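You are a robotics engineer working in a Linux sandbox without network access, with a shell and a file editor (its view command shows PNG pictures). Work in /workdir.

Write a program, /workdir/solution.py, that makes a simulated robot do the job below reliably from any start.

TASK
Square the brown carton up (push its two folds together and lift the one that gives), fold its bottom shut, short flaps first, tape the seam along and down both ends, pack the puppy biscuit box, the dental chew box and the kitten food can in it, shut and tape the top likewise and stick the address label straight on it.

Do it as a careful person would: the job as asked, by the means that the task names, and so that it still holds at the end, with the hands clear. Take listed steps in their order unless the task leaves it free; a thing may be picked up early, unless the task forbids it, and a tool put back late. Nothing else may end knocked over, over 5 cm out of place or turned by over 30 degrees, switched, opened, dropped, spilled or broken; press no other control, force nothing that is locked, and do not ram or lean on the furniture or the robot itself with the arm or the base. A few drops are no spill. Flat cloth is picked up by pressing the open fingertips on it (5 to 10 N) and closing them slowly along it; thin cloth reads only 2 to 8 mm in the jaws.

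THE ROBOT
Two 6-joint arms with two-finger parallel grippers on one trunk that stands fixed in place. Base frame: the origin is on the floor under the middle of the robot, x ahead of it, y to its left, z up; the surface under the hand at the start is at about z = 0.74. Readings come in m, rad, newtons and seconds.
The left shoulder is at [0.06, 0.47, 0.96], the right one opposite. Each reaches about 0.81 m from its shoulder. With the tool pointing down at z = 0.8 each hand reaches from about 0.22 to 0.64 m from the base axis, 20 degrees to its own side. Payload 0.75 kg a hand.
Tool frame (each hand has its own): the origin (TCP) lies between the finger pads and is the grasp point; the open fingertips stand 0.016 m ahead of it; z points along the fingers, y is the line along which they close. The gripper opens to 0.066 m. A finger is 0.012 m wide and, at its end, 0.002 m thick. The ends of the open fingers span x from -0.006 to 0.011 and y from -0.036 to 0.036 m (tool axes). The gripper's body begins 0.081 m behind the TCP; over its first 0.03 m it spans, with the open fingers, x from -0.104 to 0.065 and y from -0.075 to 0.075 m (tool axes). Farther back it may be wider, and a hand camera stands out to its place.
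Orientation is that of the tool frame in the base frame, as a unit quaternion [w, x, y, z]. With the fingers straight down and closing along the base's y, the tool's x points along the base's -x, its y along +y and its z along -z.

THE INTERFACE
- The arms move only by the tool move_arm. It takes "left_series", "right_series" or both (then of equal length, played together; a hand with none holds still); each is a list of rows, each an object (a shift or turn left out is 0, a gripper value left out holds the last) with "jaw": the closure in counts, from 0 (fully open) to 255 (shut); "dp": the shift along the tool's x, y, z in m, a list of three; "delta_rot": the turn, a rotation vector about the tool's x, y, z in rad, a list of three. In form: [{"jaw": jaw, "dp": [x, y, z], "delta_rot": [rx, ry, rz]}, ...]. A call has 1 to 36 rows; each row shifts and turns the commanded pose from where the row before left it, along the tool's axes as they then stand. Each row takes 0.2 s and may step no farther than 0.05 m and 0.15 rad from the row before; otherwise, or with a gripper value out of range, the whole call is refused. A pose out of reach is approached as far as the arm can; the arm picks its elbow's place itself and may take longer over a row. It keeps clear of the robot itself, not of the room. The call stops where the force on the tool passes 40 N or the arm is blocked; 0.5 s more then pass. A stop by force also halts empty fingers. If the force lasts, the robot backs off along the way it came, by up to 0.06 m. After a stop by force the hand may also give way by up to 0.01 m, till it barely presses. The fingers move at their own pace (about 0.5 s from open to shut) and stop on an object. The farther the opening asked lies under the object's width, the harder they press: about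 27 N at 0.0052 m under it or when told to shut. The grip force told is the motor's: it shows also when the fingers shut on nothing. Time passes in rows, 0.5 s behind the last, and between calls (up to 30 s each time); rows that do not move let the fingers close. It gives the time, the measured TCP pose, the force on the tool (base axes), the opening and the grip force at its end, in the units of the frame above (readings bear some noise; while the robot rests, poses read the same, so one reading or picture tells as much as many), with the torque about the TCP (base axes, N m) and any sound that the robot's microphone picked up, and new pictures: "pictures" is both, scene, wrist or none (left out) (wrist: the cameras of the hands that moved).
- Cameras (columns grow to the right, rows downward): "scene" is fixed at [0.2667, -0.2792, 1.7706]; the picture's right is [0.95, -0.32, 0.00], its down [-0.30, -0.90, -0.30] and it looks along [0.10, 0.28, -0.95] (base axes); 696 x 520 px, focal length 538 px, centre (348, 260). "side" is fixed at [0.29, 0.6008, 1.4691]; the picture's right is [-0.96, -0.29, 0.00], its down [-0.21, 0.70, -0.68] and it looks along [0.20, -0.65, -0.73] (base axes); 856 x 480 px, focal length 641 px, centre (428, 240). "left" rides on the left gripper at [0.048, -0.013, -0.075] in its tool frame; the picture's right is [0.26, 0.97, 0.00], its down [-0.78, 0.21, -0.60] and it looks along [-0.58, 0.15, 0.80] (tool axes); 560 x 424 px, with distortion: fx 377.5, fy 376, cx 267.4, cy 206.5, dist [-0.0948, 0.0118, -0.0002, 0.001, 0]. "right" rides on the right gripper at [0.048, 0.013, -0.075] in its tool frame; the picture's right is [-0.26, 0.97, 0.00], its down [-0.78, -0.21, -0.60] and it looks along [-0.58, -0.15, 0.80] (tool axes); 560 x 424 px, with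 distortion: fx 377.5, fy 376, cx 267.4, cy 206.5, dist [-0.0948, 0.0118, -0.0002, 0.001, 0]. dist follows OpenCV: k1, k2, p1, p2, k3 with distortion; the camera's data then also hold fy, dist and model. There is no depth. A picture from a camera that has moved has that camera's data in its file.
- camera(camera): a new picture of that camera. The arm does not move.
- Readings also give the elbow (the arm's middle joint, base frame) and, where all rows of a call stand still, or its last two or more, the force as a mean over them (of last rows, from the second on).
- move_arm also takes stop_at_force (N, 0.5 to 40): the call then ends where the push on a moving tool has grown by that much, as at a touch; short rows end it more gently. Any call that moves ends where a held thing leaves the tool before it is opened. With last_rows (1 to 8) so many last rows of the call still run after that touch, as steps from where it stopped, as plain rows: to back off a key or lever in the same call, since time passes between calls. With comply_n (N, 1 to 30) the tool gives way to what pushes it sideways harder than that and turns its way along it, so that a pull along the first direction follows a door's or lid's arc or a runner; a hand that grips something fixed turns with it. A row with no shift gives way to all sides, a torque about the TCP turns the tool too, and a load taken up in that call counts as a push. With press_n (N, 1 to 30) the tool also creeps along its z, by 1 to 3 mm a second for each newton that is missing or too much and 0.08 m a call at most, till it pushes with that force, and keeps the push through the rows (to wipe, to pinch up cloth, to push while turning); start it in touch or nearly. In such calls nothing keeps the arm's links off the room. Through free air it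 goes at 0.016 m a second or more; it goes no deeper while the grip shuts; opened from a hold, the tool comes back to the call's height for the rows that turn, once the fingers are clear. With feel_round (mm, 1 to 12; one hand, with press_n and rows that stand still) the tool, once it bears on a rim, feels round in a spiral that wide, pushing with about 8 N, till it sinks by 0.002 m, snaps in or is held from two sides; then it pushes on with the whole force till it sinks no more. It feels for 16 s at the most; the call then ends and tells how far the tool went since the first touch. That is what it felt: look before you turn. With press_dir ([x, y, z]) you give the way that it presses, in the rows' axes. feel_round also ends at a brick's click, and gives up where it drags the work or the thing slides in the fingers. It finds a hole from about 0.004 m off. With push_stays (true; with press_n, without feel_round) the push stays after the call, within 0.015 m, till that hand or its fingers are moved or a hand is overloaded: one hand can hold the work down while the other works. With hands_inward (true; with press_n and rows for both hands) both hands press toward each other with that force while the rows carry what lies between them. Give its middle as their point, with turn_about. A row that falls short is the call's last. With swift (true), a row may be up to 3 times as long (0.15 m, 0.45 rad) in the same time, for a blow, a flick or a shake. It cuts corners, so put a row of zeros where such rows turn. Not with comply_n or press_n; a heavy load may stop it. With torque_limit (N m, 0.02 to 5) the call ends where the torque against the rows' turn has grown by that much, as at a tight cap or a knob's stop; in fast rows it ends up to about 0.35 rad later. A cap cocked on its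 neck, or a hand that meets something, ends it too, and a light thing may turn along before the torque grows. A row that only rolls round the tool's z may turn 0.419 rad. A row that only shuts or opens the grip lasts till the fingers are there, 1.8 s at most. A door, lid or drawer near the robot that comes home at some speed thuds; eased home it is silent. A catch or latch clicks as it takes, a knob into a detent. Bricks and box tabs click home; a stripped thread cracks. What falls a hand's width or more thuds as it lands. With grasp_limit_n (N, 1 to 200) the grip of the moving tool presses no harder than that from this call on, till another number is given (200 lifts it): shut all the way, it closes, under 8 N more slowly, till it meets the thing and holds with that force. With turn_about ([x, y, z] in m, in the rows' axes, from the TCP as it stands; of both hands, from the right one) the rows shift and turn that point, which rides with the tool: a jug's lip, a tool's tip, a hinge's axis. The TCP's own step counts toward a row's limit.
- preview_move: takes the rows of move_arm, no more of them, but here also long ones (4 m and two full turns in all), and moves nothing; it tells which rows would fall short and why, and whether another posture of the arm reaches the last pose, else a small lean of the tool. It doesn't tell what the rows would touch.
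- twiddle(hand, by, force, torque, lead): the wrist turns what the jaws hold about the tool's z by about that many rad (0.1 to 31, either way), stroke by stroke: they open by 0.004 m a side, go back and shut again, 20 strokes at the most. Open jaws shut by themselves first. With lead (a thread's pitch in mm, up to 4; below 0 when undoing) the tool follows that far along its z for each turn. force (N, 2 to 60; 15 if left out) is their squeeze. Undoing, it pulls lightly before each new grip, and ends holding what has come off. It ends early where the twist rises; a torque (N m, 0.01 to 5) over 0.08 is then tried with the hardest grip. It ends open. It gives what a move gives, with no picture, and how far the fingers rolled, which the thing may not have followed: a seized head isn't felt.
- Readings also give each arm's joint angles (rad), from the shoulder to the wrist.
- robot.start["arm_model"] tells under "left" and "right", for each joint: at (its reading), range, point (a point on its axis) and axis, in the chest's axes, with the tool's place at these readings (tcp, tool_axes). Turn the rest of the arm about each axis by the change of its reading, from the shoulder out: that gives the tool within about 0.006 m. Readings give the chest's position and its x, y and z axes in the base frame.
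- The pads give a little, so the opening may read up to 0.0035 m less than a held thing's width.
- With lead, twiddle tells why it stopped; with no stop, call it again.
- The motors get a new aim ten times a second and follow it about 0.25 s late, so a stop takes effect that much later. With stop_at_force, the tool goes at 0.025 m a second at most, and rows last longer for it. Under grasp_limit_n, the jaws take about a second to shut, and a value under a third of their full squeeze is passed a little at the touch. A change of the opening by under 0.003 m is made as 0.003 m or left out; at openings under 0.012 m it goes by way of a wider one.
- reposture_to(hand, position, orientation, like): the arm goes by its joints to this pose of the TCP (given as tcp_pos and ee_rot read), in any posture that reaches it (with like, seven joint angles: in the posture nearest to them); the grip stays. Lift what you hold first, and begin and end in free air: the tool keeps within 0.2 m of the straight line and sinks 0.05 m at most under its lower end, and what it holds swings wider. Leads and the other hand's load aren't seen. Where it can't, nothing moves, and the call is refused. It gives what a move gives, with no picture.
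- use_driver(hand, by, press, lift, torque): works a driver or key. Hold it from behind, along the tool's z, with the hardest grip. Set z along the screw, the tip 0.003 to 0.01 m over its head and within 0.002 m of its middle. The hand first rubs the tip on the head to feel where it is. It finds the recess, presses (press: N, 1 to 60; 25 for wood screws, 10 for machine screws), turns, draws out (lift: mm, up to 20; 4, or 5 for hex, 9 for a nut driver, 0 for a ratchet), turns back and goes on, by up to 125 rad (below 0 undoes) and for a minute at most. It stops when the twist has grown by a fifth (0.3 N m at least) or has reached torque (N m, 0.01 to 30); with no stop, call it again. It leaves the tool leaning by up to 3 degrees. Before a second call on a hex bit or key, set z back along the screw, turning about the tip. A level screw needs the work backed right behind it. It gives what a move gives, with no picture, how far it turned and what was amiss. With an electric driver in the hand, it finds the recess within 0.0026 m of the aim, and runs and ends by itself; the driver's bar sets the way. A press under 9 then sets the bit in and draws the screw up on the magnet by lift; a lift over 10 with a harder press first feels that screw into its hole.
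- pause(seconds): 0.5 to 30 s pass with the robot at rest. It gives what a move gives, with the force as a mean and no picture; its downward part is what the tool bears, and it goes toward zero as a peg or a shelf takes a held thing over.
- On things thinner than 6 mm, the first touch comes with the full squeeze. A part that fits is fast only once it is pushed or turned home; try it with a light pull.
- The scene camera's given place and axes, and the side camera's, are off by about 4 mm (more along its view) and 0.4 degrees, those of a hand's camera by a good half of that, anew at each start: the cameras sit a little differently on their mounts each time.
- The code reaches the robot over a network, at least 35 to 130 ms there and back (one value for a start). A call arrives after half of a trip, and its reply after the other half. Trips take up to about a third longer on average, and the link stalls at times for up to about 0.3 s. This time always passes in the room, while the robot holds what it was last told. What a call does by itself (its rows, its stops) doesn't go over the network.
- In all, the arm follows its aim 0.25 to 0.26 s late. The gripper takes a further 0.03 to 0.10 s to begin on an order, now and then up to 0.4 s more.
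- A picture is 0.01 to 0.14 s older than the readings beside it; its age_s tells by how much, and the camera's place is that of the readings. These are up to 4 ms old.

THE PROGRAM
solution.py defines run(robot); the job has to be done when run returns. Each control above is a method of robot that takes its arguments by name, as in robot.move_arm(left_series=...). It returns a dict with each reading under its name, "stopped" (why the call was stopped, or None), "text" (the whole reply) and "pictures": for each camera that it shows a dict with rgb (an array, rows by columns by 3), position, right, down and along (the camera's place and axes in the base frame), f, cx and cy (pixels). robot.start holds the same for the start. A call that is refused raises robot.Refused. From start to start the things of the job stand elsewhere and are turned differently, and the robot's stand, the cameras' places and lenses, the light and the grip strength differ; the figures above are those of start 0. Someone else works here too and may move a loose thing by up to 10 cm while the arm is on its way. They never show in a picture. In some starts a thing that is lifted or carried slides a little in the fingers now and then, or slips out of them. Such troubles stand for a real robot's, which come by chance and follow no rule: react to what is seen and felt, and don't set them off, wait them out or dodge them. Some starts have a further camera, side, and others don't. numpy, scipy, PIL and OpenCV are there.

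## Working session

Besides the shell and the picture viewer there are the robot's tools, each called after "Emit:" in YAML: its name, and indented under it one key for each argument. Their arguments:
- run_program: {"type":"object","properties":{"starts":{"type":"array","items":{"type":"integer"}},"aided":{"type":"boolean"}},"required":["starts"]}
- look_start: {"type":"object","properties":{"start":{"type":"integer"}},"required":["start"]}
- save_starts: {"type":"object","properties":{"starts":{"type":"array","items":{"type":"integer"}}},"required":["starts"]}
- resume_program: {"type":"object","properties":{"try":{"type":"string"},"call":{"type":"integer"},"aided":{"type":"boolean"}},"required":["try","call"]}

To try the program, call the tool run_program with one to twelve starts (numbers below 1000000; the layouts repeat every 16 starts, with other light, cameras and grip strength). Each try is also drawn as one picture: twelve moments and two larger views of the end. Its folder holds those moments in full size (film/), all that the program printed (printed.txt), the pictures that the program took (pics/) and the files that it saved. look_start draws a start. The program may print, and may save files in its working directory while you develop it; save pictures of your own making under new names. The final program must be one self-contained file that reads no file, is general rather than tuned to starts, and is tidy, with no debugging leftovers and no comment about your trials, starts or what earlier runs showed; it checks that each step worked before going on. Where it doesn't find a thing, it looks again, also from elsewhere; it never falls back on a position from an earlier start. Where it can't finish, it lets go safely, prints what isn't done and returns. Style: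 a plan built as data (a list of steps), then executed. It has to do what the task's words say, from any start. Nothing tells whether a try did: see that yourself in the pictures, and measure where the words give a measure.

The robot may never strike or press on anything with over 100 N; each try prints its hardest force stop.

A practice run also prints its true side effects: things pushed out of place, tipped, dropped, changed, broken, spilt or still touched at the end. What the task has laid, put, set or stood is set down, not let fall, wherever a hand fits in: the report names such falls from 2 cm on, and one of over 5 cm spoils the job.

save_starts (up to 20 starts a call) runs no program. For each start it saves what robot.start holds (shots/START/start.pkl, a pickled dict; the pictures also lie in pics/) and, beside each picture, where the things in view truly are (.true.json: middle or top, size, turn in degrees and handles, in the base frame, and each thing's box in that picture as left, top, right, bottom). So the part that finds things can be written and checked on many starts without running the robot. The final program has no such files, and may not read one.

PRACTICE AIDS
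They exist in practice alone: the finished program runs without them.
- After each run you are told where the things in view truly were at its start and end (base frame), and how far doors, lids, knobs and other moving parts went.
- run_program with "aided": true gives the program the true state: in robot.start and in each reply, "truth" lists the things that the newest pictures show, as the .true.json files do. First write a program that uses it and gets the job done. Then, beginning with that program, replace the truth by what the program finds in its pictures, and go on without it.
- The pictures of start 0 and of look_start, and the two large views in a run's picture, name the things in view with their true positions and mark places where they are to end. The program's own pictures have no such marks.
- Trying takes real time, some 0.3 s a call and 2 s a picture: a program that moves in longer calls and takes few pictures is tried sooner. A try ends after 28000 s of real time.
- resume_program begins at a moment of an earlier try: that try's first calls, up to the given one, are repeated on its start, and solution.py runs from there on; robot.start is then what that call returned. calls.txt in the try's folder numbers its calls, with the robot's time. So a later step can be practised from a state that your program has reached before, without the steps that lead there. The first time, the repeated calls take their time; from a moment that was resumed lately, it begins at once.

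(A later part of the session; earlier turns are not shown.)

```bash
cd /workdir && cat src/e_job.py src/g_steps.py
```

```text
# ---------------------------------------------------------------- looking, weighing up and moving

UNWORKABLE = 1000
UNSURVEYED = [block((0.175, 1.2), (-1, 1), (0.7, 0.88)), block((0.64, 1.2), (-1, 1), (0.7, 1.2))]
SURVEY = [  # for the left and the right camera: where it is, where it looks and its roll
    (((0.33, 0.20, 1.12), (0.42, 0.15, 0.76), 0), ((0.35, -0.45, 1.12), (0.47, -0.48, 0.76), 0)),
    (((0.45, 0.30, 1.10), (0.40, 0.05, 0.76), 90), ((0.48, -0.40, 1.10), (0.42, -0.15, 0.76), -90)),
    (((0.28, 0.35, 1.05), (0.58, 0.10, 0.80), 0), ((0.28, -0.13, 1.08), (0.55, 0.05, 0.78), 0)),
    (((0.25, 0.05, 1.10), (0.48, -0.15, 0.76), -45), ((0.30, -0.38, 1.10), (0.70, -0.15, 0.85), 60)),
    (((0.30, 0.08, 1.15), (0.70, 0.00, 0.85), 45), ((0.25, -0.28, 1.15), (0.45, -0.22, 0.76), -45)),
    (((0.48, 0.14, 1.12), (0.35, 0.08, 0.76), -90), ((0.42, -0.22, 1.12), (0.47, -0.48, 0.76), 90)),
    (((0.42, 0.22, 1.20), (0.48, -0.15, 0.76), 0), ((0.48, -0.22, 1.12), (0.35, -0.22, 0.76), 150)),
    (((0.22, 0.25, 1.15), (0.45, -0.05, 0.78), 0), ((0.24, -0.48, 1.15), (0.48, -0.12, 0.78), 0))]


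def options(**values):
    """Lists the values, best first, that may be chosen for the arguments of a function that writes a script.

    A script is a list of legs (see lay_out), which may also have these entries:
    travel: get there by any free way; load: what the hands carry from now on; sweep: points of a thing that is moved;
    feel: hands that correct their offset after the leg; may_stop: go on after a stop; check: called after the leg.
    """
    def mark(write):
        write.options = values
        return write
    return mark


def motion(leg):
    return {key: leg[key] for key in ("left", "right", "push", "jaws", "speed", "turn", "dwell") if key in leg}


def burden(margins):
    """What margins cost: nothing from 1 up, and under 0 they cannot be worked with."""
    return sum(UNWORKABLE * (1 - 0.3 * m) if m < 0 else (1 - m) ** 4 for m in margins if m < 1)


class Job:
    """The robot with all that it knows of the table."""

    def __init__(self, link):
        self.robot = Robot(link)
        self.eyes = Eyes(self.robot)
        self.carton, self.gun, self.label = Carton(), gun(), label()
        self.goods = [Good("puppy biscuit box", (0.105, 0.052, 0.038), "orange+white", (0.0, -0.038)),
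                      Good("dental chew box", (0.08, 0.045, 0.032), "green+white", (0.036, 0.038)),
                      Good("kitten food can", (0.056, 0.056, 0.038), "purple+white", (-0.043, 0.038))]
        self.things = [self.carton, self.gun, self.label] + self.goods
        self.edge, self.furniture, self.ground, self.views = None, STAND, UNSURVEYED, []

    def parts(self, *but):
        """The parts of the things on the table."""
        but += tuple(arm.load.thing for arm in self.robot.arm.values())
        return [part for thing in self.things if thing not in but for part in thing.parts]

    def travel(self, goals, jaws=None):
        self.robot.travel(self.furniture + self.ground + self.parts(), goals, jaws)

    def viewpoint(self, hand, eyes, target, roll=None):
        """A tool pose that shows a target from the first of some places that it can, at a roll or with little ado."""
        arm, solid = self.robot.arm[hand], Solid(self.furniture + self.ground + self.parts())
        for eye in eyes:
            poses = self.eyes.poses(hand, np.asarray(eye), np.asarray(target))
            found = [(np.abs(q - arm.q).max() if roll is None else abs(wrap(15 * k - roll, 360)), k, q)
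                     for k, (q, slack) in enumerate(solve(hand, T) for T in poses) if slack > 0.15]
            for _, k, q in sorted(found):
                if solid.distances(np.vstack(arm_skin(hand, q, OPEN))).min() > 0.02:
                    return poses[k]
        raise Failure(f"the {hand} hand finds no place to look from")

    def watch(self, target, hands=HANDS, far=0.36, swing=0, steep=52):
        """Turn the hands' cameras on a point, each from its own side or swung round from there."""
        goals = {}
        for hand in hands:
            x, y, _ = SHOULDER[hand] - target
            goals[hand] = self.viewpoint(hand, [
                target + far * more * rz(math.atan2(y, x) - SIDE[hand] * rad(round_)) @ slant(X, Z, steep + up)
                for more in (1, 1.3, 1.7) for round_ in (swing, swing / 2, 20, 0) for up in (0, 12, -12)], target)
        self.travel(goals, dict.fromkeys(hands, OPEN))

    def find(self, thing, cameras, **search):
        """Take pictures and find a thing in them. Returns whether it was found."""
        self.views = [self.eyes.shoot(camera) for camera in cameras]
        return locate(thing, self.views, self.parts(thing), **search)

    def look(self, thing, hands=HANDS, **how):
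        """Find a thing anew; where it does not show, look again from elsewhere."""
        target = skin(thing.parts, 0.05).mean(0)
        for elsewhere in ({}, dict(swing=45, far=0.45), dict(swing=-30, steep=70, far=0.45)):
            self.watch(target, hands, **{**how, **elsewhere})
            if self.find(thing, [*hands, *self.eyes.fixed], reach=(0.2, 0.2) if elsewhere else (0.12, 0.12)):
                return
        raise Failure(f"the {thing.name} is not to be seen")

    def survey(self):
        """Take pictures from all round, calibrate the arms by them and find the table and the things."""
        for hand in HANDS:
            self.robot.anchor(hand)
        views = []
        for pair in SURVEY:
            self.travel({hand: self.viewpoint(hand, [eye], target, roll)
                         for hand, (eye, target, roll) in zip(HANDS, pair)})
            views += [self.eyes.shoot(hand) for hand in HANDS]
        views += [self.eyes.shoot(camera) for camera in self.eyes.fixed]
        self.eyes.calibrate(views)
        self.edge = table_edge(views)
        searches = [(self.carton, (0.43, -0.1, rad(90), rad(178), 0, 0, 0, 0), (0.17, 0.22), 0.6),
                    (self.gun, (0.38, -0.45, 0), (0.17, 0.22), 0.8), (self.label, (0.55, 0.12, 0), (0.14, 0.22), 0.6)]
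        for thing, near, reach, turn in searches + [(good, (0.42, 0.12, 0), (0.2, 0.28), 4) for good in self.goods]:
            if not locate(thing, views, self.parts(thing), vec(*near), reach, turn):
                thing.state = vec(*near)
                self.look(thing)
        self.furnish()

    def furnish(self):
        """Keep off the cards at the back of the table and what stands about to the left."""
        self.furniture = STAND + [block((self.edge + 0.44, 1.2), (-1, 1), (0.7, 1.05))]
        self.ground = [block((self.edge, 1.2), (-1, 1), (0.6, TABLE)),
                       block((self.edge, 1.2), (self.label.state[1] + 0.09, 1), (0.6, TABLE + 0.085))]

    def strain(self, script, touched, room, enough):
        """How near a script takes the arms to their limits, to things and to each other. Stops counting at enough."""
        solid, arms = Solid(self.furniture + self.parts(*touched)), self.robot.arm
        stations = {hand: [(arm.goal, arm.push, arm.opening)] for hand, arm in arms.items()}
        joints, loads, cost = {h: a.q for h, a in arms.items()}, {h: a.load for h, a in arms.items()}, 0
        for leg in script:
            loads.update(leg.get("load", {}))
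            if "sweep" in leg:
                resting = leg["sweep"][leg["sweep"][:, 2] < TABLE + 0.01, 0]
                cost += 3 * burden([(solid.distances(leg["sweep"]).min() + 0.003) / room,
                                    (resting.min(initial=1) - self.edge + 0.01) / 0.03])
            hands = [hand for hand in HANDS if hand in leg]
            stations = {hand: way[-1:] for hand, way in stations.items()}
            coarse = 99 if "travel" in leg else 1
            lay_out(stations, **{**motion(leg), "push": None, "dwell": 0, "speed": 0.05 * coarse, "turn": 0.3 * coarse})
            for k in range(1, len(stations["left"]) if hands else 0):
                margins = []
                for hand in hands:
                    T, _, opening = stations[hand][k]
                    last, (joints[hand], slack) = joints[hand], solve(hand, T)
                    tips, body = arm_skin(hand, joints[hand], opening)
                    margins += [slack / 0.25, (1.6 * coarse - np.abs(joints[hand] - last).max()) / 0.8,
                                (solid.distances(np.vstack([tips, apply(T, loads[hand].skin)])).min() + 0.008) / room,
                                (min(solid.distances(body).min(), body[:, 2].min() - TABLE) + 0.003) / room]
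                right = arm_parts("right", joints["right"], stations["right"][k][2])
                right += placed(stations["right"][k][0], loads["right"].parts)
                left = np.vstack(arm_skin("left", joints["left"], stations["left"][k][2]))
                cost += burden(margins + [(Solid(right).distances(left).min() + 0.005) / 0.025])
                if cost >= enough:
                    return cost
        return cost

    def weigh(self, write, choices, touched, room=0.025):
        """Choose among values for a script's arguments, one argument at a time. Returns the cost and the values."""
        def values(picks):
            return {name: choices[name][k] for name, k in zip(choices, picks)}

        best, tried, start = (math.inf, (0,) * len(choices)), set(), None
        while start != best[1] and best[0] > 0.05:
            start = best[1]
            for n, candidates in enumerate(choices.values()):
                for k in range(len(candidates)):
                    picks = best[1][:n] + (k,) + best[1][n + 1:]
                    liking = 0.02 * sum(picks)
                    if picks not in tried and liking < best[0]:
                        tried.add(picks)
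                        cost = liking + self.strain(write(**values(picks)), touched, room, best[0] - liking)
                        best = min(best, (cost + 1e-9, picks))
        return best[0], values(best[1])

    def choose(self, write, *things, touched=None, room=0.025, choices=None, **given):
        """The easiest way to do something with things: a function that writes its script for where they then are."""
        fixed = functools.partial(write, *things, **given)
        cost, values = self.weigh(fixed, {**write.options, **(choices or {})}, touched or things, room)
        if cost >= UNWORKABLE:
            raise Failure(f"the arms have no room for {write.__name__.replace('_', ' ')}")
        return functools.partial(fixed, **values)

    def approach(self, thing, hands, plan):
        """Hover over a thing, with the first leg of a planned script, until a close look shows it where it is expected.

        Returns the function that writes the script.
        """
        for _ in range(4):
            write, expected = plan(), thing.frame
            self.perform(write()[:1])
            if not self.find(thing, hands):
                self.look(thing, hands)
            elif gap(expected, thing.frame)[0] < 0.02 and gap(expected, thing.frame)[1] < 0.15:
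                return write
        raise Failure(f"the {thing.name} is never where it was seen")

    def perform(self, script):
        robot, pending = self.robot, []

        def flush():
            if pending:
                robot.move(*pending)
                pending.clear()

        for leg in script:
            if leg.keys() & {"load", "travel", "may_stop"}:
                flush()
            for hand, load in leg.get("load", {}).items():
                robot.arm[hand].load = load
            if "travel" in leg:
                self.travel({hand: leg[hand] for hand in HANDS if hand in leg}, leg.get("jaws"))
            elif motion(leg) and not ("may_stop" in leg and robot.move(motion(leg), may_stop=True)):
                pending.append(motion(leg))
            if leg.keys() & {"feel", "check"}:
                flush()
            for hand in leg.get("feel", ()):
                robot.arm[hand].feel()
            if "check" in leg:
                leg["check"](robot)
        flush()

    def do(self, write, *things, **how):
        self.perform(self.choose(write, *things, **how)())


# ---------------------------------------------------------------- the steps

SHORT, LONG_ONES = (4, 6), (5, 7)
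UPRIGHT = tuple((k, ()) for k in range(3, 8))
GENTLE_GRIP = 12
ACROSS = dict(x=(0.40, 0.42, 0.38, 0.44, 0.36), y=(-0.15, -0.13, -0.17, -0.11, -0.19, -0.09), yaw=(-90, -80, -100, -70))
ASLANT = dict(x=(0.40, 0.42, 0.38, 0.44, 0.36), y=(-0.14, -0.12, -0.16, -0.1, -0.18, -0.2), yaw=(-25, -32, -18, -40))


def bring(job, places, *writers):
    """Slide the standing carton to one of some places, unless the scripts can be done with ease where it is."""
    carton = job.carton
    choices = {name: values for writer in writers for name, values in getattr(writer, "func", writer).options.items()}

    def write(x, y, yaw, **values):
        there = carton.at(x, y, rad(yaw))
        script = [dict(sweep=skin(there.parts, 0.05))]
        for writer in writers:
            script += writer(there, **{name: values[name] for name in getattr(writer, "func", writer).options})
        return script

    best = None
    for _ in range(3):
        x, y, yaw = *carton.state[:2], deg(carton.state[2])
        here = math.inf
        if min(places["yaw"]) - 10 < yaw < max(places["yaw"]) + 10:
            here = job.weigh(functools.partial(write, x, y, yaw), choices, (carton,))[0]
        if here < 1.5:
            return
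        best, values = job.weigh(write, {**places, **choices}, (carton,)) if best is None else (best, values)
        if here < 1.3 * best + 1.5:
            return
        goal = spot(values["x"], values["y"], rad(values["yaw"]))
        job.do(shifting, carton, goal=goal)
        carton.move_to(goal)
        job.look(carton)


def square_up(job):
    carton = job.carton
    if carton.state[3] > rad(150):
        job.perform(job.approach(carton, HANDS, lambda: job.choose(squaring, carton))()[1:])
        carton.state[:2] -= 0.12 * carton.frame[:2, 0]
    else:
        off = deg(carton.state[3]) - 90
        job.do(racking, carton, peak=133 + 1.5 * off if off > 0 else 65 + off)
    carton.expect(skew=90, loose=[(3, (60, 75, 105, 120, 140, 178))])
    job.look(carton)


def is_square(job):
    return abs(deg(job.carton.state[3]) - 90) < 5


def stand_up(job):
    carton = job.carton
    write = job.choose(standing_up, carton)
    job.perform(write())
    carton.stance = "on flaps"
    carton.move_to(spot(write.keywords["x"], write.keywords["y"], rad(write.keywords["yaw"] - 90)))
    carton.expect(skew=180 - deg(carton.state[3]), loose=UPRIGHT)
    job.look(carton)


def stands(stance):
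    return lambda job: job.carton.stance == stance


def fold_short_flaps(job):
    carton = job.carton
    bring(job, ACROSS, folding_short_flaps)
    job.do(folding_short_flaps, carton)
    carton.expect(flaps=(78, 0, 78, 0), skew=90, loose=[(3, ()), (5, ()), (7, ()), *[(k, (0, 30, 55)) for k in SHORT]])
    job.look(carton)


def short_flaps_lie(job):
    return all(job.carton.state[k] > rad(62) for k in SHORT)


def measure_grip(job):
    """How the gun, which slips round as it is lifted, sits in the right hand."""
    tool, held = job.robot.right.pose, Thing("tape gun", job.gun.own, 0)
    held.shape = lambda state: placed(tool @ inv(gun_grip(*state)), job.gun.own)
    held.spread = vec(4, 0.003, 0.003)
    job.views = [job.eyes.shoot(camera) for camera in (*HANDS, *job.eyes.fixed)]
    found = [refine(held, vec(lean, 0.05, 0.016), job.views, [Solid(job.parts())]) for lean in (42, 50, 58)]
    return gun_grip(*max(found, key=lambda result: result[1])[0])


def shut_and_tape(job):
    carton, gun, robot = job.carton, job.gun, job.robot
    hanging = gun_grip(49, 0.05, 0.016)
    bring(job, ASLANT, folding_long_flaps, holding_shut, functools.partial(taping, gun=gun, grip=hanging))
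    job.do(folding_long_flaps, carton)
    carton.expect(flaps=(90, 53, 90, 90))
    job.do(holding_shut, carton)
    carton.expect(flaps=(90, 90, 90, 90), skew=90)
    job.look(carton, RIGHT)
    job.perform(job.approach(gun, RIGHT, lambda: job.choose(taking_the_gun, gun))()[1:])
    job.perform(job.choose(taping, carton, gun, grip=hanging)()[:1])
    grip, robot.heard = measure_grip(job), ""
    job.do(taping, carton, gun, grip=grip)
    carton.taped = "snap" in robot.heard
    job.do(laying_the_gun_down, gun)
    job.find(gun, RIGHT)
    carton.expect(loose=[(k, (50, 70)) for k in LONG_ONES])
    job.look(carton)


def is_taped(job):
    return job.carton.taped and all(job.carton.state[k] > rad(80) for k in LONG_ONES)


def turn_over(job):
    carton = job.carton
    write = job.choose(turning_over, carton)
    job.perform(write())
    carton.stance, carton.taped = "on bottom", False
    carton.move_to(spot(write.keywords["x"], write.keywords["y"], rad(write.keywords["yaw"])))
    carton.expect(flaps=(0, 0, 0, 0), loose=UPRIGHT[1:])
    job.look(carton)


def pack(job, k):
    good, carton = job.goods[k], job.carton
    turns = dict(choices=dict(turn=TURNS[:2] if good.period else TURNS))
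    job.robot.grip_limit = GENTLE_GRIP
    job.look(good, LEFT, far=0.3)
    if solve("right", good.frame @ good_grip(good, 0, 0) @ pose(-0.06 * Z))[0][2] < 0.7:
        write = job.approach(good, LEFT, lambda: job.choose(passing_over, good, **turns))
        job.perform(write()[1:])
        good.move_to(spot(write.keywords["x"], write.keywords["y"], rad(write.keywords["yaw"])))
        job.watch(good.frame[:3, 3] + 0.15 * Y, LEFT)
    job.perform(job.approach(good, RIGHT, lambda: job.choose(packing, good, carton, touched=(good,), room=0.012,
                                                             **turns))()[1:])
    job.robot.grip_limit = FULL_GRIP
    good.lift = 2 * BOARD
    good.move_to(carton.frame @ pose([*good.slot, 0]))
    job.look(good, RIGHT, far=0.33, steep=80)
    job.look(carton)


def is_packed(job, k):
    x, y, _ = apply(inv(job.carton.frame), job.goods[k].frame[:3, 3])
    return abs(x) < LONG / 2 and abs(y) < WIDE / 2


def stick_label(job):
    carton, label = job.carton, job.label
    job.look(label, LEFT, far=0.25, steep=65)
    job.perform(job.approach(label, LEFT, lambda: job.choose(labelling, label, carton))()[1:])
    job.do(smoothing, carton)
    job.look(carton)


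Step = namedtuple("Step", "what act done tries")
SHUTTING = [Step("fold the short flaps of the {}", fold_short_flaps, short_flaps_lie, 3),
            Step("shut and tape the {}", shut_and_tape, is_taped, 2)]
PLAN = [Step("find the things", Job.survey, lambda job: all(thing.parts for thing in job.things), 1),
        Step("square the carton up", square_up, is_square, 5),
        Step("stand the carton up", stand_up, stands("on flaps"), 2),
        *[step._replace(what=step.what.format("bottom")) for step in SHUTTING],
        Step("turn the carton over", turn_over, stands("on bottom"), 2),
        *[Step(f"pack the {name}", functools.partial(pack, k=k), functools.partial(is_packed, k=k), 3)
          for k, name in enumerate(("puppy biscuit box", "dental chew box", "kitten food can"))],
        *[step._replace(what=step.what.format("top")) for step in SHUTTING],
        Step("stick the address label on", stick_label, lambda job: True, 2)]


def carry_out(job, step):
    """Do a step until it shows as done. Returns whether it does."""
    for _ in range(step.tries):
        step.act(job)
        if step.done(job):
            return True
    return False


def run(robot):
    job = Job(robot)
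    for k, step in enumerate(PLAN):
        if not carry_out(job, step):
            print("Not done: " + "; ".join(rest.what for rest in PLAN[k:]) + ".")
            return
    print("The carton is packed, taped and labelled.")
```

```bash
cd /workdir && cat src/f_scripts.py
```

```text
# ---------------------------------------------------------------- the scripts

LEFT, RIGHT, NO_PUSH = ("left",), ("right",), np.zeros(3)
GUN_LEAN, HANDLE_WIDTH = 40, 0.022
LABEL_BITE, LABEL_LANE = 0.011, 0.045


def holds(hand, width, name):
    """A check that the jaws have something of that width between them."""
    def check(robot):
        if not width - 0.007 < robot.arm[hand].width < width + 0.004:
            raise Failure(f"the {hand} hand has no proper hold of the {name}")
    return check


def arrived(hands, within, what):
    """A check that hands got to their goals."""
    def check(robot):
        if any(np.linalg.norm(robot.arm[hand].miss) > within for hand in hands):
            raise Failure(f"something is in the way of {what}")
    return check


def hinged(angle):
    """The direction from the hinge to the edge of the carton's wall that stands at an angle from lying flat."""
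    return slant(-X, Z, angle)


@options(along=(0.02, 0, 0.035, -0.02, -0.035), tilt=(0, 15, 30), left_lean=(24, 15), right_lean=(27, 22),
         left_roll=(1, -1), right_roll=(1, -1), slide=(0.12, 0.09, 0.14))
def squaring(carton, along, tilt, left_lean, right_lean, left_roll, right_roll, slide):
    """Push the flat carton's folds together, lift the right one over the top and bend the carton past square."""
    F = carton.frame
    ahead, a, c = F[:3, 0], LONG / 2, -LONG / 2 - WIDE

    def hand(point, lean, roll):
        return F @ tip(point + along * Y, rx(-rad(tilt)) @ aim(slant(-Z, X, lean), y=roll * X))

    def both(out, left_z, right_z):
        return dict(left=hand(vec(a + out, 0, left_z), -left_lean, left_roll),
                    right=hand(vec(c - out, 0, right_z), right_lean, right_roll))

    def slid(angle):
        return -np.interp(angle, (30, 72), (0, slide))

    def left(angle, back=0.0):
        T = hand(vec(a + slid(angle), 0, 0.0025), -np.clip(angle - 40, left_lean, 44), left_roll)
        return T @ pose(-back * Z)

    def right(angle, back=0.0):
        fold = vec(-a - BOARD + slid(angle), 0, BOARD) + (WIDE + 0.001) * hinged(angle)
        lean = np.interp(angle, (30, 60, 90, 130), (right_lean, 45, 45, 31))
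        return hand(fold, lean, right_roll) @ pose(-back * Z)

    def lifted(robot):
        if (robot.right.miss - robot.left.miss) @ ahead > 0.02:
            raise Failure("the carton's fold did not come up")

    return [dict(both(0.012, 0.08, 0.08), travel=True, jaws=dict(left=OPEN, right=OPEN)),
            dict(both(0.009, 0.06, 0.06), jaws=dict(left=SHUT, right=SHUT), dwell=2),
            dict(both(0.009, 0.02, 0.02), speed=0.012, feel=HANDS),
            dict(both(0.009, 0.001, 0.001), push=dict(left=-3 * Z, right=-3 * Z), speed=0.005, feel=HANDS),
            dict(both(0.0025, 0.0015, 0.008), push=dict(right=NO_PUSH), speed=0.003),
            dict(push=dict(left=-12 * ahead - 3 * Z, right=12 * ahead), dwell=2),
            dict(right=[right(angle) for angle in (6, 12, 20, 30)], speed=0.005, check=lifted),
            dict(left=[left(angle) for angle in (40, 50, 60, 72)], right=[right(angle) for angle in (40, 50, 60, 72)],
                 push=dict(left=-2 * ahead - Z, right=2 * ahead - Z / 2), speed=0.008),
            dict(left=[left(angle) for angle in (82, 90)], right=[right(angle) for angle in (82, 90, 96)],
                 push=dict(left=-ahead, right=ahead - 6 * Z), speed=0.008),
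            dict(left=[left(90, 0.04), left(90, 0.12), shifted(left(90, 0.16), 0.1 * Z)], push=dict(left=NO_PUSH)),
            dict(right=[right(angle) for angle in (105, 115, 124, 133)], push=dict(right=-4 * Z), speed=0.008, dwell=8),
            dict(right=[right(angle) for angle in (122, 110, 98, 90)], push=dict(right=-Z), speed=0.008),
            dict(right=right(84, 0.06), push=dict(right=NO_PUSH), speed=0.015)]


@options(tilt=(0, 15, 30), roll=(1, -1), lean=(25, 10, 40))
def racking(carton, peak, tilt, roll, lean):
    """Lean the lying tube's walls over to a peak angle and back, by a finger on its top."""
    F, now = carton.frame, 180 - deg(carton.state[3])

    def right(angle, up=0.0):
        point = vec(0.015 - LONG / 2, 0, 2 * BOARD + up) + WIDE * hinged(angle)
        return F @ tip(point, rx(-rad(tilt)) @ aim(slant(-Z, X, lean), y=roll * X))

    return [dict(right=right(now, 0.05), travel=True, jaws=dict(right=SHUT)),
            dict(right=right(now), push=dict(right=-7 * Z), speed=0.01, feel=RIGHT),
            dict(right=[right(angle) for angle in np.linspace(now, peak, 6)], speed=0.008, dwell=8),
            dict(right=[right(angle) for angle in np.linspace(peak, 90, 5)], push=dict(right=-3 * Z), speed=0.008),
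            dict(right=right(90, 0.06), push=dict(right=NO_PUSH), speed=0.015)]


def tumbling(carton, start, half, angle, end, squeeze, opening, roll, tilts, left_roll):
    """Squeeze the carton between the hands and turn it about the line between them.

    The open right hand drives, the shut left one is a pivot. start is the frame midway between them, with y to the
    left; end is the frame of the carton's middle when it is set down, with y to the left.
    """
    middle = apply(inv(start), carton.body(carton.state)[:3, 3])
    end = end @ pose(-ry(angle) @ middle - 0.002 * Z)
    own, high = apply(inv(start), skin(carton.parts, 0.05)), TABLE + 0.187

    def hands(done, z=None, out=0.0):
        M = between(start, end, done)
        M[2, 3] = M[2, 3] if z is None else z
        turned = rad(roll) + angle * done
        tilt = rad(np.interp(done, (0, 1), tilts[1:])) * math.cos(turned) ** 2
        return dict(left=M @ tip((half + out) * Y, aim(slant(-Y, -Z, tilts[0]), x=-Z) @ rz(rad(left_roll))),
                    right=M @ tip(-(half + out) * Y, rx(-tilt) @ ry(turned) @ aim(Y, x=-Z)))

    def carrying(done, z=None):
        M = between(start, end, done)
        across = squeeze * M[:3, 1]
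        sweep = apply(shifted(M, 0 if z is None else (z - M[2, 3]) * Z) @ pose(R=ry(angle * done)), own)
        return dict(hands(done, z), push=dict(left=-across, right=across), sweep=sweep, speed=0.012, turn=0.12)

    return [dict(hands(0, start[2, 3] + 0.08, 0.04), travel=True, jaws=dict(left=SHUT, right=opening)),
            dict(hands(0, out=0.015), feel=HANDS),
            dict(hands(0), speed=0.005),
            dict(push=carrying(0)["push"], dwell=1, feel=HANDS),
            *[carrying(done, high) for done in np.linspace(0, 1, round(abs(angle) / 0.26) + 1)],
            dict(carrying(1), speed=0.01, dwell=1),
            dict(hands(1, out=0.02), push=dict(left=NO_PUSH, right=NO_PUSH), speed=0.008, may_stop=True),
            dict(hands(1, end[2, 3] + 0.1, 0.04))]


@options(x=(0.40, 0.42, 0.38, 0.44, 0.36), y=(-0.16, -0.14, -0.18, -0.12, -0.2, -0.1, -0.23), yaw=(0, -10, 10),
         roll=(0, -15, 15, 180, -195, 165), left_tilt=(10, 20, 30), right_tilt=(8, 15, 0), left_roll=(0, 40, -40))
def standing_up(carton, x, y, yaw, roll, left_tilt, right_tilt, left_roll):
    """Stand the lying tube on its top flaps."""
    start = pose(carton.body(carton.state)[:3, 3] + 0.015 * Z, rz(carton.state[2] - math.pi / 2))
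    end = shifted(spot(x, y, rad(yaw)), (FLAP + LONG_HINGE) * Z)
    return tumbling(carton, start, LONG / 2 + BOARD, math.pi / 2, end, 5, 0.05, roll, (left_tilt, right_tilt, 0),
                    left_roll)


@options(x=(0.40, 0.42, 0.38, 0.44, 0.36), y=(-0.25, -0.22, -0.19, -0.16, -0.13), yaw=(0, -10, 10, -20, 20),
         way=((1, 14), (-1, -14), (1, -166), (-1, 166)), left_tilt=(10, 20, 30), first_tilt=(8, 15, 22),
         last_tilt=(15, 22, 8), left_roll=(0, 40, -40))
def turning_over(carton, x, y, yaw, way, left_tilt, first_tilt, last_tilt, left_roll):
    """Turn the carton end over end on to its taped bottom."""
    start = shifted(carton.frame, (carton.middle - 0.032) * Z)
    end = shifted(spot(x, y, rad(yaw)), (LONG_HINGE + BOARD / 2) * Z)
    return tumbling(carton, start, WIDE / 2 + BOARD, way[0] * math.pi, end, 10, OPEN, way[1],
                    (left_tilt, first_tilt, last_tilt), left_roll)


@options(flap=(3, 1), roll=(1, -1), along=(0, -0.04, 0.04), lean=(0, -20, 20))
def shifting(carton, goal, flap, roll, along, lean):
    """Pinch an upright long flap and slide the carton to a goal frame."""
    K, side = carton.frame, 2 - flap
    point = vec(along, side * (WIDE + BOARD) / 2, carton.middle + LONG_HINGE)
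    grip = pose(point + (FLAP - 0.022) * slant(Z, -side * Y, deg(carton.state[4 + flap])),
                aim(slant(-Z, X, lean), y=roll * Y))
    own = apply(inv(K), skin(carton.parts, 0.05))
    frames = [between(K, goal, done) for done in np.linspace(0, 1, 7)[1:]]
    return [dict(right=shifted(K @ grip, 0.06 * Z), travel=True, jaws=dict(right=0.045)),
            dict(right=K @ grip, speed=0.012, check=arrived(RIGHT, 0.012, "pinching the flap")),
            dict(jaws=dict(right=SHUT), dwell=3),
            *[dict(right=T @ grip, sweep=apply(T, own), speed=0.012, turn=0.07) for T in frames],
            dict(dwell=1),
            dict(jaws=dict(right=0.045), dwell=3, may_stop=True),
            dict(right=shifted(goal @ grip, 0.06 * Z))]


@options(left_short_roll=(1, -1), right_short_roll=(1, -1), short_lean=(0, 8, -8))
def folding_short_flaps(carton, left_short_roll, right_short_roll, short_lean):
    """Bend both short flaps in at once, far enough for them to stay nearly flat."""
    K, rolls = carton.frame, dict(left=left_short_roll, right=right_short_roll)
    peak = 130 if carton.stance == "on flaps" else 125

    def both(angle, force=0.0, out=0.0):
        leg = dict(push={}, speed=0.007)
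        for hand, flap in (("left", 2), ("right", 0)):
            inward, at = SIDE[hand] * X, max(angle, deg(carton.state[4 + flap]))
            hinge, face = (carton.middle + SHORT_HINGE) * Z - inward * (LONG + BOARD) / 2, slant(-inward, Z, at)
            lean = np.interp(at, (0, 90, 130), (50, 36, 28)) + short_lean
            leg[hand] = K @ tip(hinge + 0.066 * slant(Z, inward, at) + (BOARD + out) * face,
                                aim(slant(-Z, inward, lean), x=rolls[hand] * inward))
            leg["push"][hand] = -force * K[:3, :3] @ face
        return leg

    return [dict(both(-20, out=0.04), travel=True, jaws=dict(left=SHUT, right=SHUT)),
            dict(both(-20, out=0.012), speed=0.012, feel=HANDS),
            *[both(angle, np.interp(angle, (0, 8, 30), (0, 2.5, 6))) for angle in (0, 8, 16, 30, 45, 60, 75, 90, 105, 118)],
            dict(both(peak, 6), dwell=6),
            both(110, 2.5), both(90), both(70),
            dict(both(60, out=0.04), speed=0.02)]


@options(left_swivel=(0, -15, 15, -30, 30), right_swivel=(0, 15, -15, 30, -30), press_lean=(0, 15, 30),
         press_swivel=(0, 30, -30))
def folding_long_flaps(carton, left_swivel, right_swivel, press_lean, press_swivel):
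    """Fold the long flaps down by their edges, so that the carton does not slide. The short flaps, which would jam
    the first one, are pressed flat meanwhile. The right hand stays on its flap."""
    K, swivels = carton.frame, dict(left=left_swivel, right=right_swivel)

    def edges(hands, angle, pitch, force, back, up=0.0):
        """The fingers' flank lies on the flap's edge, back from their tips; below 0 the tips lie on the flap."""
        leg = dict(push={}, speed=0.006)
        for hand in hands:
            inward, flap = -SIDE[hand] * Y, 2 - SIDE[hand]
            at = max(angle, deg(carton.state[4 + flap]))
            edge = vec(-SIDE[hand] * 0.022, 0, carton.middle + LONG_HINGE - 0.001 + up + 0.002 * math.sin(rad(at)))
            edge += FLAP * slant(Z, inward, at) - inward * ((WIDE + BOARD) / 2 - min(back, 0))
            R = rz(rad(swivels[hand])) @ aim(slant(inward, -Z, pitch), x=-Z)
            leg[hand] = K @ pose(edge - R @ vec(0.003 + 0.32 * max(back, 0), 0, TIP - max(back, 0)), R)
            leg["push"][hand] = force * K[:3, :3] @ slant(-Z, inward, max(18 - pitch, 0))
        return leg

    def press(end, z, force=0.0):
        R = rz(rad(press_swivel)) @ aim(slant(-Z, Y, press_lean), x=Y)
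        return dict(right=K @ tip([end * 0.055, -0.025, carton.middle + SHORT_HINGE + z], R), push=dict(right=-force * Z))

    over = 0.018 + FLAP * math.cos(min(carton.state[4], carton.state[6], math.pi / 2))
    return [dict(edges(LEFT, -20, 4, 0, 0.025, 0.04), right=press(-1, 0.12)["right"], travel=True,
                 jaws=dict(left=SHUT, right=SHUT)),
            dict(edges(LEFT, -20, 4, 0, 0.025, 0.012), speed=0.012, feel=LEFT),
            edges(LEFT, -20, 4, 6, 0.025), edges(LEFT, 12, 4, 12, 0.025), edges(LEFT, 24, 4, 14, 0.025),
            press(-1, over), press(1, over), dict(press(1, -0.009, 4), speed=0.005, dwell=1),
            dict(press(1, over), speed=0.01), press(-1, over), dict(press(-1, -0.009, 4), speed=0.005, dwell=1),
            edges(LEFT, 35, 4, 10, 0.025), edges(LEFT, 45, 4, 8, 0.025),
            press(-1, 0.12),
            edges(LEFT, 55, 20, 7, 0.012),
            dict(edges(RIGHT, -20, 4, 0, 0.025, 0.04), travel=True),
            dict(edges(RIGHT, -20, 4, 0, 0.025, 0.012), speed=0.012, feel=RIGHT),
            *[edges(RIGHT, *row) for row in ((-20, 4, 6, 0.025), (12, 4, 12, 0.025), (24, 4, 11, 0.025),
                                             (35, 4, 10, 0.025), (45, 4, 8, 0.02), (55, 20, 7, 0.012))],
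            edges(HANDS, 65, 30, 6, 0.005), edges(HANDS, 78, 38, 6, -0.007),
            dict(edges(HANDS, 90, 45, 7, -0.018), dwell=6, check=arrived(HANDS, 0.014, "the long flaps")),
            dict(left=K[:3, :3] @ vec(0, 0.06, 0.09), push=dict(left=NO_PUSH, right=-12 * Z), speed=0.012)]


@options(hold_roll=(-1, 1), hold_pitch=(45, 55, 38), hold_swivel=(0, -15, 15))
def holding_shut(carton, hold_roll, hold_pitch, hold_swivel):
    """Take both long flaps over from the right hand with the open left one, at the near end of the seam."""
    def left(z, force=0.0):
        R = rz(rad(hold_swivel)) @ aim(slant(X, -Z, hold_pitch), x=hold_roll * Z)
        return dict(left=carton.frame @ tip([-0.09, 0.003 + min(z / 4, 0.012), carton.top + 0.002 + z], R),
                    push=dict(left=-force * Z), speed=0.005)

    return [dict(left(0.1), travel=True, jaws=dict(left=OPEN)),
            dict(left(0.055), speed=0.012, feel=LEFT),
            left(0.033, 2), left(0.018, 5), left(0, 7),
            dict(left(0, 20), dwell=1, feel=LEFT, check=arrived(LEFT, 0.015, "holding the flaps shut")),
            dict(right=carton.frame[:3, :3] @ vec(0, -0.02, 0.05), push=dict(right=NO_PUSH), speed=0.01)]


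def gun_grip(lean=GUN_LEAN, along=0.056, height=0.02):
    """The tool's pose in the gun's frame."""
    return pose([along, 0, height], aim(slant(-Z, X, lean), x=X))


@options(away=(0.02, 0, 0.05))
def taking_the_gun(gun, away):
    T = gun.frame @ gun_grip()
    return [dict(right=shifted(T, 0.09 * Z), travel=True, jaws=dict(right=OPEN)),
            dict(right=shifted(T, 0.04 * Z), jaws=dict(right=0.042), speed=0.015, feel=RIGHT),
            dict(right=T, speed=0.01, check=arrived(RIGHT, 0.012, "the gun's handle")),
            dict(jaws=dict(right=SHUT), dwell=5, check=holds("right", HANDLE_WIDTH, gun.name)),
            dict(right=shifted(T, 0.01 * Z), load=dict(right=Load(gun, gun_grip(), 0.45)), speed=0.005),
            dict(right=shifted(T, 0.04 * Z), load=dict(right=Load(gun, gun_grip())), speed=0.005, dwell=3),
            dict(right=shifted(T, vec(0, away, 0.2)), speed=0.012, check=holds("right", HANDLE_WIDTH, gun.name))]


@options(away=(0.02, 0, 0.05))
def laying_the_gun_down(gun, away):
    T = gun.frame @ gun_grip()
    return [dict(right=shifted(T, vec(0, away, 0.2)), travel=True),
            dict(right=shifted(T, 0.05 * Z), speed=0.012),
            dict(right=shifted(T, 0.012 * Z), load=dict(right=Load(gun, gun_grip(), 0.45)), speed=0.005),
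            dict(right=T, load=dict(right=Load()), speed=0.005, dwell=1),
            dict(jaws=dict(right=0.045), dwell=3, may_stop=True),
            dict(right=shifted(T, 0.08 * Z))]


@options(last_lead=(72, 62, 55, 48), aside_swivel=(-55, -35, -75), aside_roll=(-1, 1), rise=(0.03, 0.06, 0.09))
def taping(carton, gun, grip, last_lead, aside_swivel, aside_roll, rise):
    """Roll the gun up the far wall, along the seam and down the near wall, and draw it off till the tape parts.
    The left hand, which holds the flaps, moves aside half way."""
    K, end, top = carton.frame, LONG / 2 + BOARD, carton.top - 0.001

    def roller(x, z, lead, normal=90, force=0.0, out=0.0, **more):
        """The roller touches the point x, z from the direction normal; the handle is ahead of it by the lead angle."""
        face, R = slant(X, Z, normal), ry(-rad(lead)) @ np.column_stack([-Z, X, -Y])
        centre = vec(x, 0, z) + (ROLLER_RADIUS + out) * face
        return dict(dict(right=K @ pose(centre - R @ ROLLER, R) @ grip, push=dict(right=-force * K[:3, :3] @ face),
                         speed=0.005, turn=0.05), **more)

    def aside(up, out=0.0):
        return K @ tip([-0.03 - out, 0.066 + out, top + 0.002 + up], aim(rz(rad(aside_swivel)) @ X - Z, x=aside_roll * Z))

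    def sticks(robot):
        if "rip" not in robot.heard:
            raise Failure("the tape did not stick to the carton")

    low = top - TAPE_TAIL
    return [roller(end, top + 0.02, 0, 0, out=0.04, travel=True, load=dict(right=Load(gun, grip, touch=ROLLER))),
            roller(end, low, -6, 0, out=0.012, speed=0.01, feel=RIGHT),
            roller(end, low, -6, 0, 5, feel=RIGHT),
            *[roller(end, z, -6, 0, 5, feel=RIGHT) for z in np.linspace(low, top - 0.012, 4)[1:]],
            roller(end, top - 0.004, -6, 0, 5, check=sticks),
            *[roller(end, top, normal / 4 - 6, normal, 4) for normal in (25, 50, 70)],
            *[roller(x, top, lead, 90, 8, feel=RIGHT) for x, lead in
              ((0.115, 16), (0.1, 21), (0.075, 22), (0.045, 22), (0.015, 22), (-0.015, 22))],
            dict(left=K[:3, :3] @ vec(-0.015, 0, 0.035), push=dict(left=NO_PUSH), speed=0.008),
            dict(left=aside(0.07, 0.04), travel=True, jaws=dict(left=SHUT)),
            dict(left=aside(0.025)),
            dict(left=aside(0), push=dict(left=-8 * Z), speed=0.008),
            dict(push=dict(left=-20 * Z), feel=LEFT),
            *[roller(x, top, min(lead, last_lead), 90, 8, feel=RIGHT) for x, lead in
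              ((-0.045, 22), (-0.07, 26), (-0.09, 32), (-0.105, 40), (-0.118, 48))],
            *[roller(-end, top, np.interp(normal, (90, 170), (48, last_lead)), normal, 5) for normal in (110, 135, 160)],
            *[roller(-end, z, last_lead, 180, 5, feel=RIGHT) for z in np.linspace(top - 0.004, low - 0.005, 5)],
            roller(-end, low - 0.005, last_lead, 180, out=0.01),
            roller(-end, low + rise / 2, 30, 180, out=0.05, turn=0.08),
            roller(-end, low + rise, 20, 180, out=0.105, dwell=2),
            dict(left=0.06 * Z, right=0.06 * Z, push=dict(left=NO_PUSH), speed=0.012)]


def good_grip(good, turn, pitch, along=0.0):
    """The tool's pose in the frame of a box or can that it holds across its width."""
    return pose([along, 0, good.size[2] - 0.007], rz(rad(turn)) @ aim(slant(-Z, X, pitch), y=Y))


def carrying_over(good, hand, grip, goal, over):
    """Take a box or can, carry it to a height over a goal frame and set it down there."""
    start, end, width = good.frame @ grip, goal @ grip, good.size[1]
    held = holds(hand, width, good.name)
    return [{hand: shifted(start, 0.075 * Z), "travel": True, "jaws": {hand: OPEN}},
            {hand: shifted(start, 0.035 * Z), "speed": 0.015, "feel": (hand,)},
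            {hand: start, "speed": 0.01, "check": arrived((hand,), 0.012, f"the {good.name}")},
            {"jaws": {hand: SHUT}, "dwell": 6, "check": held},
            {hand: 0.08 * Z, "load": {hand: Load(good, grip)}, "speed": 0.015, "check": held},
            {hand: shifted(end, over * Z), "travel": True, "feel": (hand,), "check": held},
            {hand: shifted(end, over / 2 * Z), "speed": 0.015, "check": arrived((hand,), 0.014, f"the {good.name}")},
            {hand: end, "speed": 0.012, "dwell": 1, "check": arrived((hand,), 0.014, f"the {good.name}")},
            {"jaws": {hand: min(OPEN, width + 0.012)}, "load": {hand: Load()}, "dwell": 3, "may_stop": True},
            {hand: (over + 0.02) * Z, "speed": 0.018}]


TURNS = (0, 180, 90, -90, 45, -45, 135, -135)


@options(turn=TURNS, pitch=(0, 15, -15, 28, -28), x=(0.34, 0.36, 0.32, 0.38, 0.3, 0.41),
         y=(-0.04, -0.06, -0.02, -0.08, 0.0), yaw=tuple(range(0, 360, 30)))
def passing_over(good, turn, pitch, x, y, yaw):
    """Set a box or can down with the left hand where the right one can take it."""
    goal = spot(x, y, rad(yaw))
    room = [drum(0, 0, 0.085, (0.11, 0.13))] + good.own
    return [*carrying_over(good, "left", good_grip(good, turn, pitch), shifted(goal, -0.001 * Z), 0.06),
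            dict(sweep=apply(goal, skin(room, 0.04)))]


@options(turn=TURNS, end=(0, 180), roll=(18, 22, 14, 26), pitch=(0, 10, -10, 20, -20), along=(0, 0.015, -0.015),
         aside=(0, 0.005, -0.005))
def packing(good, carton, turn, end, roll, pitch, along, aside):
    """Set a box or can down in its slot. The hand leans over to the middle, as it only just fits between the flaps."""
    x, y = good.slot
    lean = rx(math.copysign(rad(roll), y))
    slot = pose([x, y + aside, 2 * BOARD + 0.002 + good.size[1] / 2 * math.sin(rad(roll))], lean @ rz(rad(end - turn)))
    grip = good_grip(good, turn, pitch, along if good.period else 0)
    return carrying_over(good, "right", grip, carton.frame @ slot, 0.21)


@options(roll=(1, -1), pitch=(30, 25, 36))
def labelling(label, carton, roll, pitch):
    """Peel the label off its feeder by the end that stands over, and lay it beside the seam, far end first."""
    R, back, K = aim(slant(X, -Z, pitch), y=roll * Z), -label.frame[:3, 0], carton.frame
    grip = tip([LABEL_BITE - LABEL_LENGTH / 2, 0, FEEDER_HEIGHT], R)
    hanging = Thing(label.name, [block((-0.045, 0.04), (-0.04, 0.04), (0, FEEDER_HEIGHT))], 0, mass=0)

    def left(x, z):
        return K @ tip([x + LABEL_BITE - LABEL_LENGTH / 2, LABEL_LANE, carton.top + z], R)

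    return [dict(left=shifted(label.frame @ grip, 0.05 * back + 0.06 * Z), travel=True, jaws=dict(left=OPEN)),
            dict(left=shifted(label.frame @ grip, 0.03 * back), jaws=dict(left=0.03), speed=0.015, feel=LEFT),
            dict(left=label.frame @ grip, speed=0.008),
            dict(jaws=dict(left=SHUT), dwell=5),
            *[dict(left=away * back + up * Z, speed=0.005) for away, up in ((0.015, 0.03), (0.02, 0.03), (0.06, 0.08))],
            dict(left=left(0.007, 0.12), travel=True, load=dict(left=Load(hanging, grip)), feel=LEFT),
            dict(left=left(0.007, 0.09), load=dict(left=Load()), speed=0.01, feel=LEFT),
            dict(left=[left(0.007, 0.06), left(0.002, 0.04), left(0, 0.025), left(0, 0.014)], speed=0.005)]


@options(right_roll=(1, -1), right_lean=(15, 5, 25), left_roll=(1, -1), left_lean=(35, 25, 45))
def smoothing(carton, right_roll, right_lean, left_roll, left_lean):
    """Pin the laid label, let it go and stroke it down from the middle to each end while the other hand holds."""
    axes = dict(left=aim(slant(-Z, X, left_lean), y=left_roll * Y), right=aim(slant(-Z, -X, right_lean), y=right_roll * Y))
    K = carton.frame

    def at(hand, x, z, force=0.0, **more):
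        return {hand: K @ tip([x, LABEL_LANE, carton.top + z], axes[hand]), "push": {hand: -force * Z}, "speed": 0.008,
                **more}

    def strokes(hand):
        middle, end = SIDE[hand] * 0.004, -SIDE[hand] * 0.05
        return [leg for opening in (0.018, 0.052) for leg in (
            at(hand, middle, 0.015, jaws={hand: opening}, dwell=1), at(hand, middle, 0.001, 4), at(hand, end, 0.001, 4),
            at(hand, end, 0.015))]

    return [at("right", 0.045, 0.07, travel=True, jaws=dict(right=0.03)),
            at("right", 0.045, 0.02, feel=RIGHT), at("right", 0.045, 0.001, 12, feel=RIGHT),
            dict(jaws=dict(left=0.008), dwell=3, may_stop=True),
            dict(left=K[:3, :3] @ vec(-0.035, 0, 0.01), speed=0.004, may_stop=True),
            dict(left=K[:3, :3] @ vec(-0.04, 0, 0.06)),
            at("left", -0.01, 0.06, travel=True), at("left", 0, 0.02, feel=LEFT), *strokes("left"),
            at("left", -0.045, 0.001, 12, feel=LEFT), at("right", 0.045, 0.015), *strokes("right"),
            dict(left=0.07 * Z, right=0.07 * Z, push=dict(left=NO_PUSH), speed=0.012)]
```

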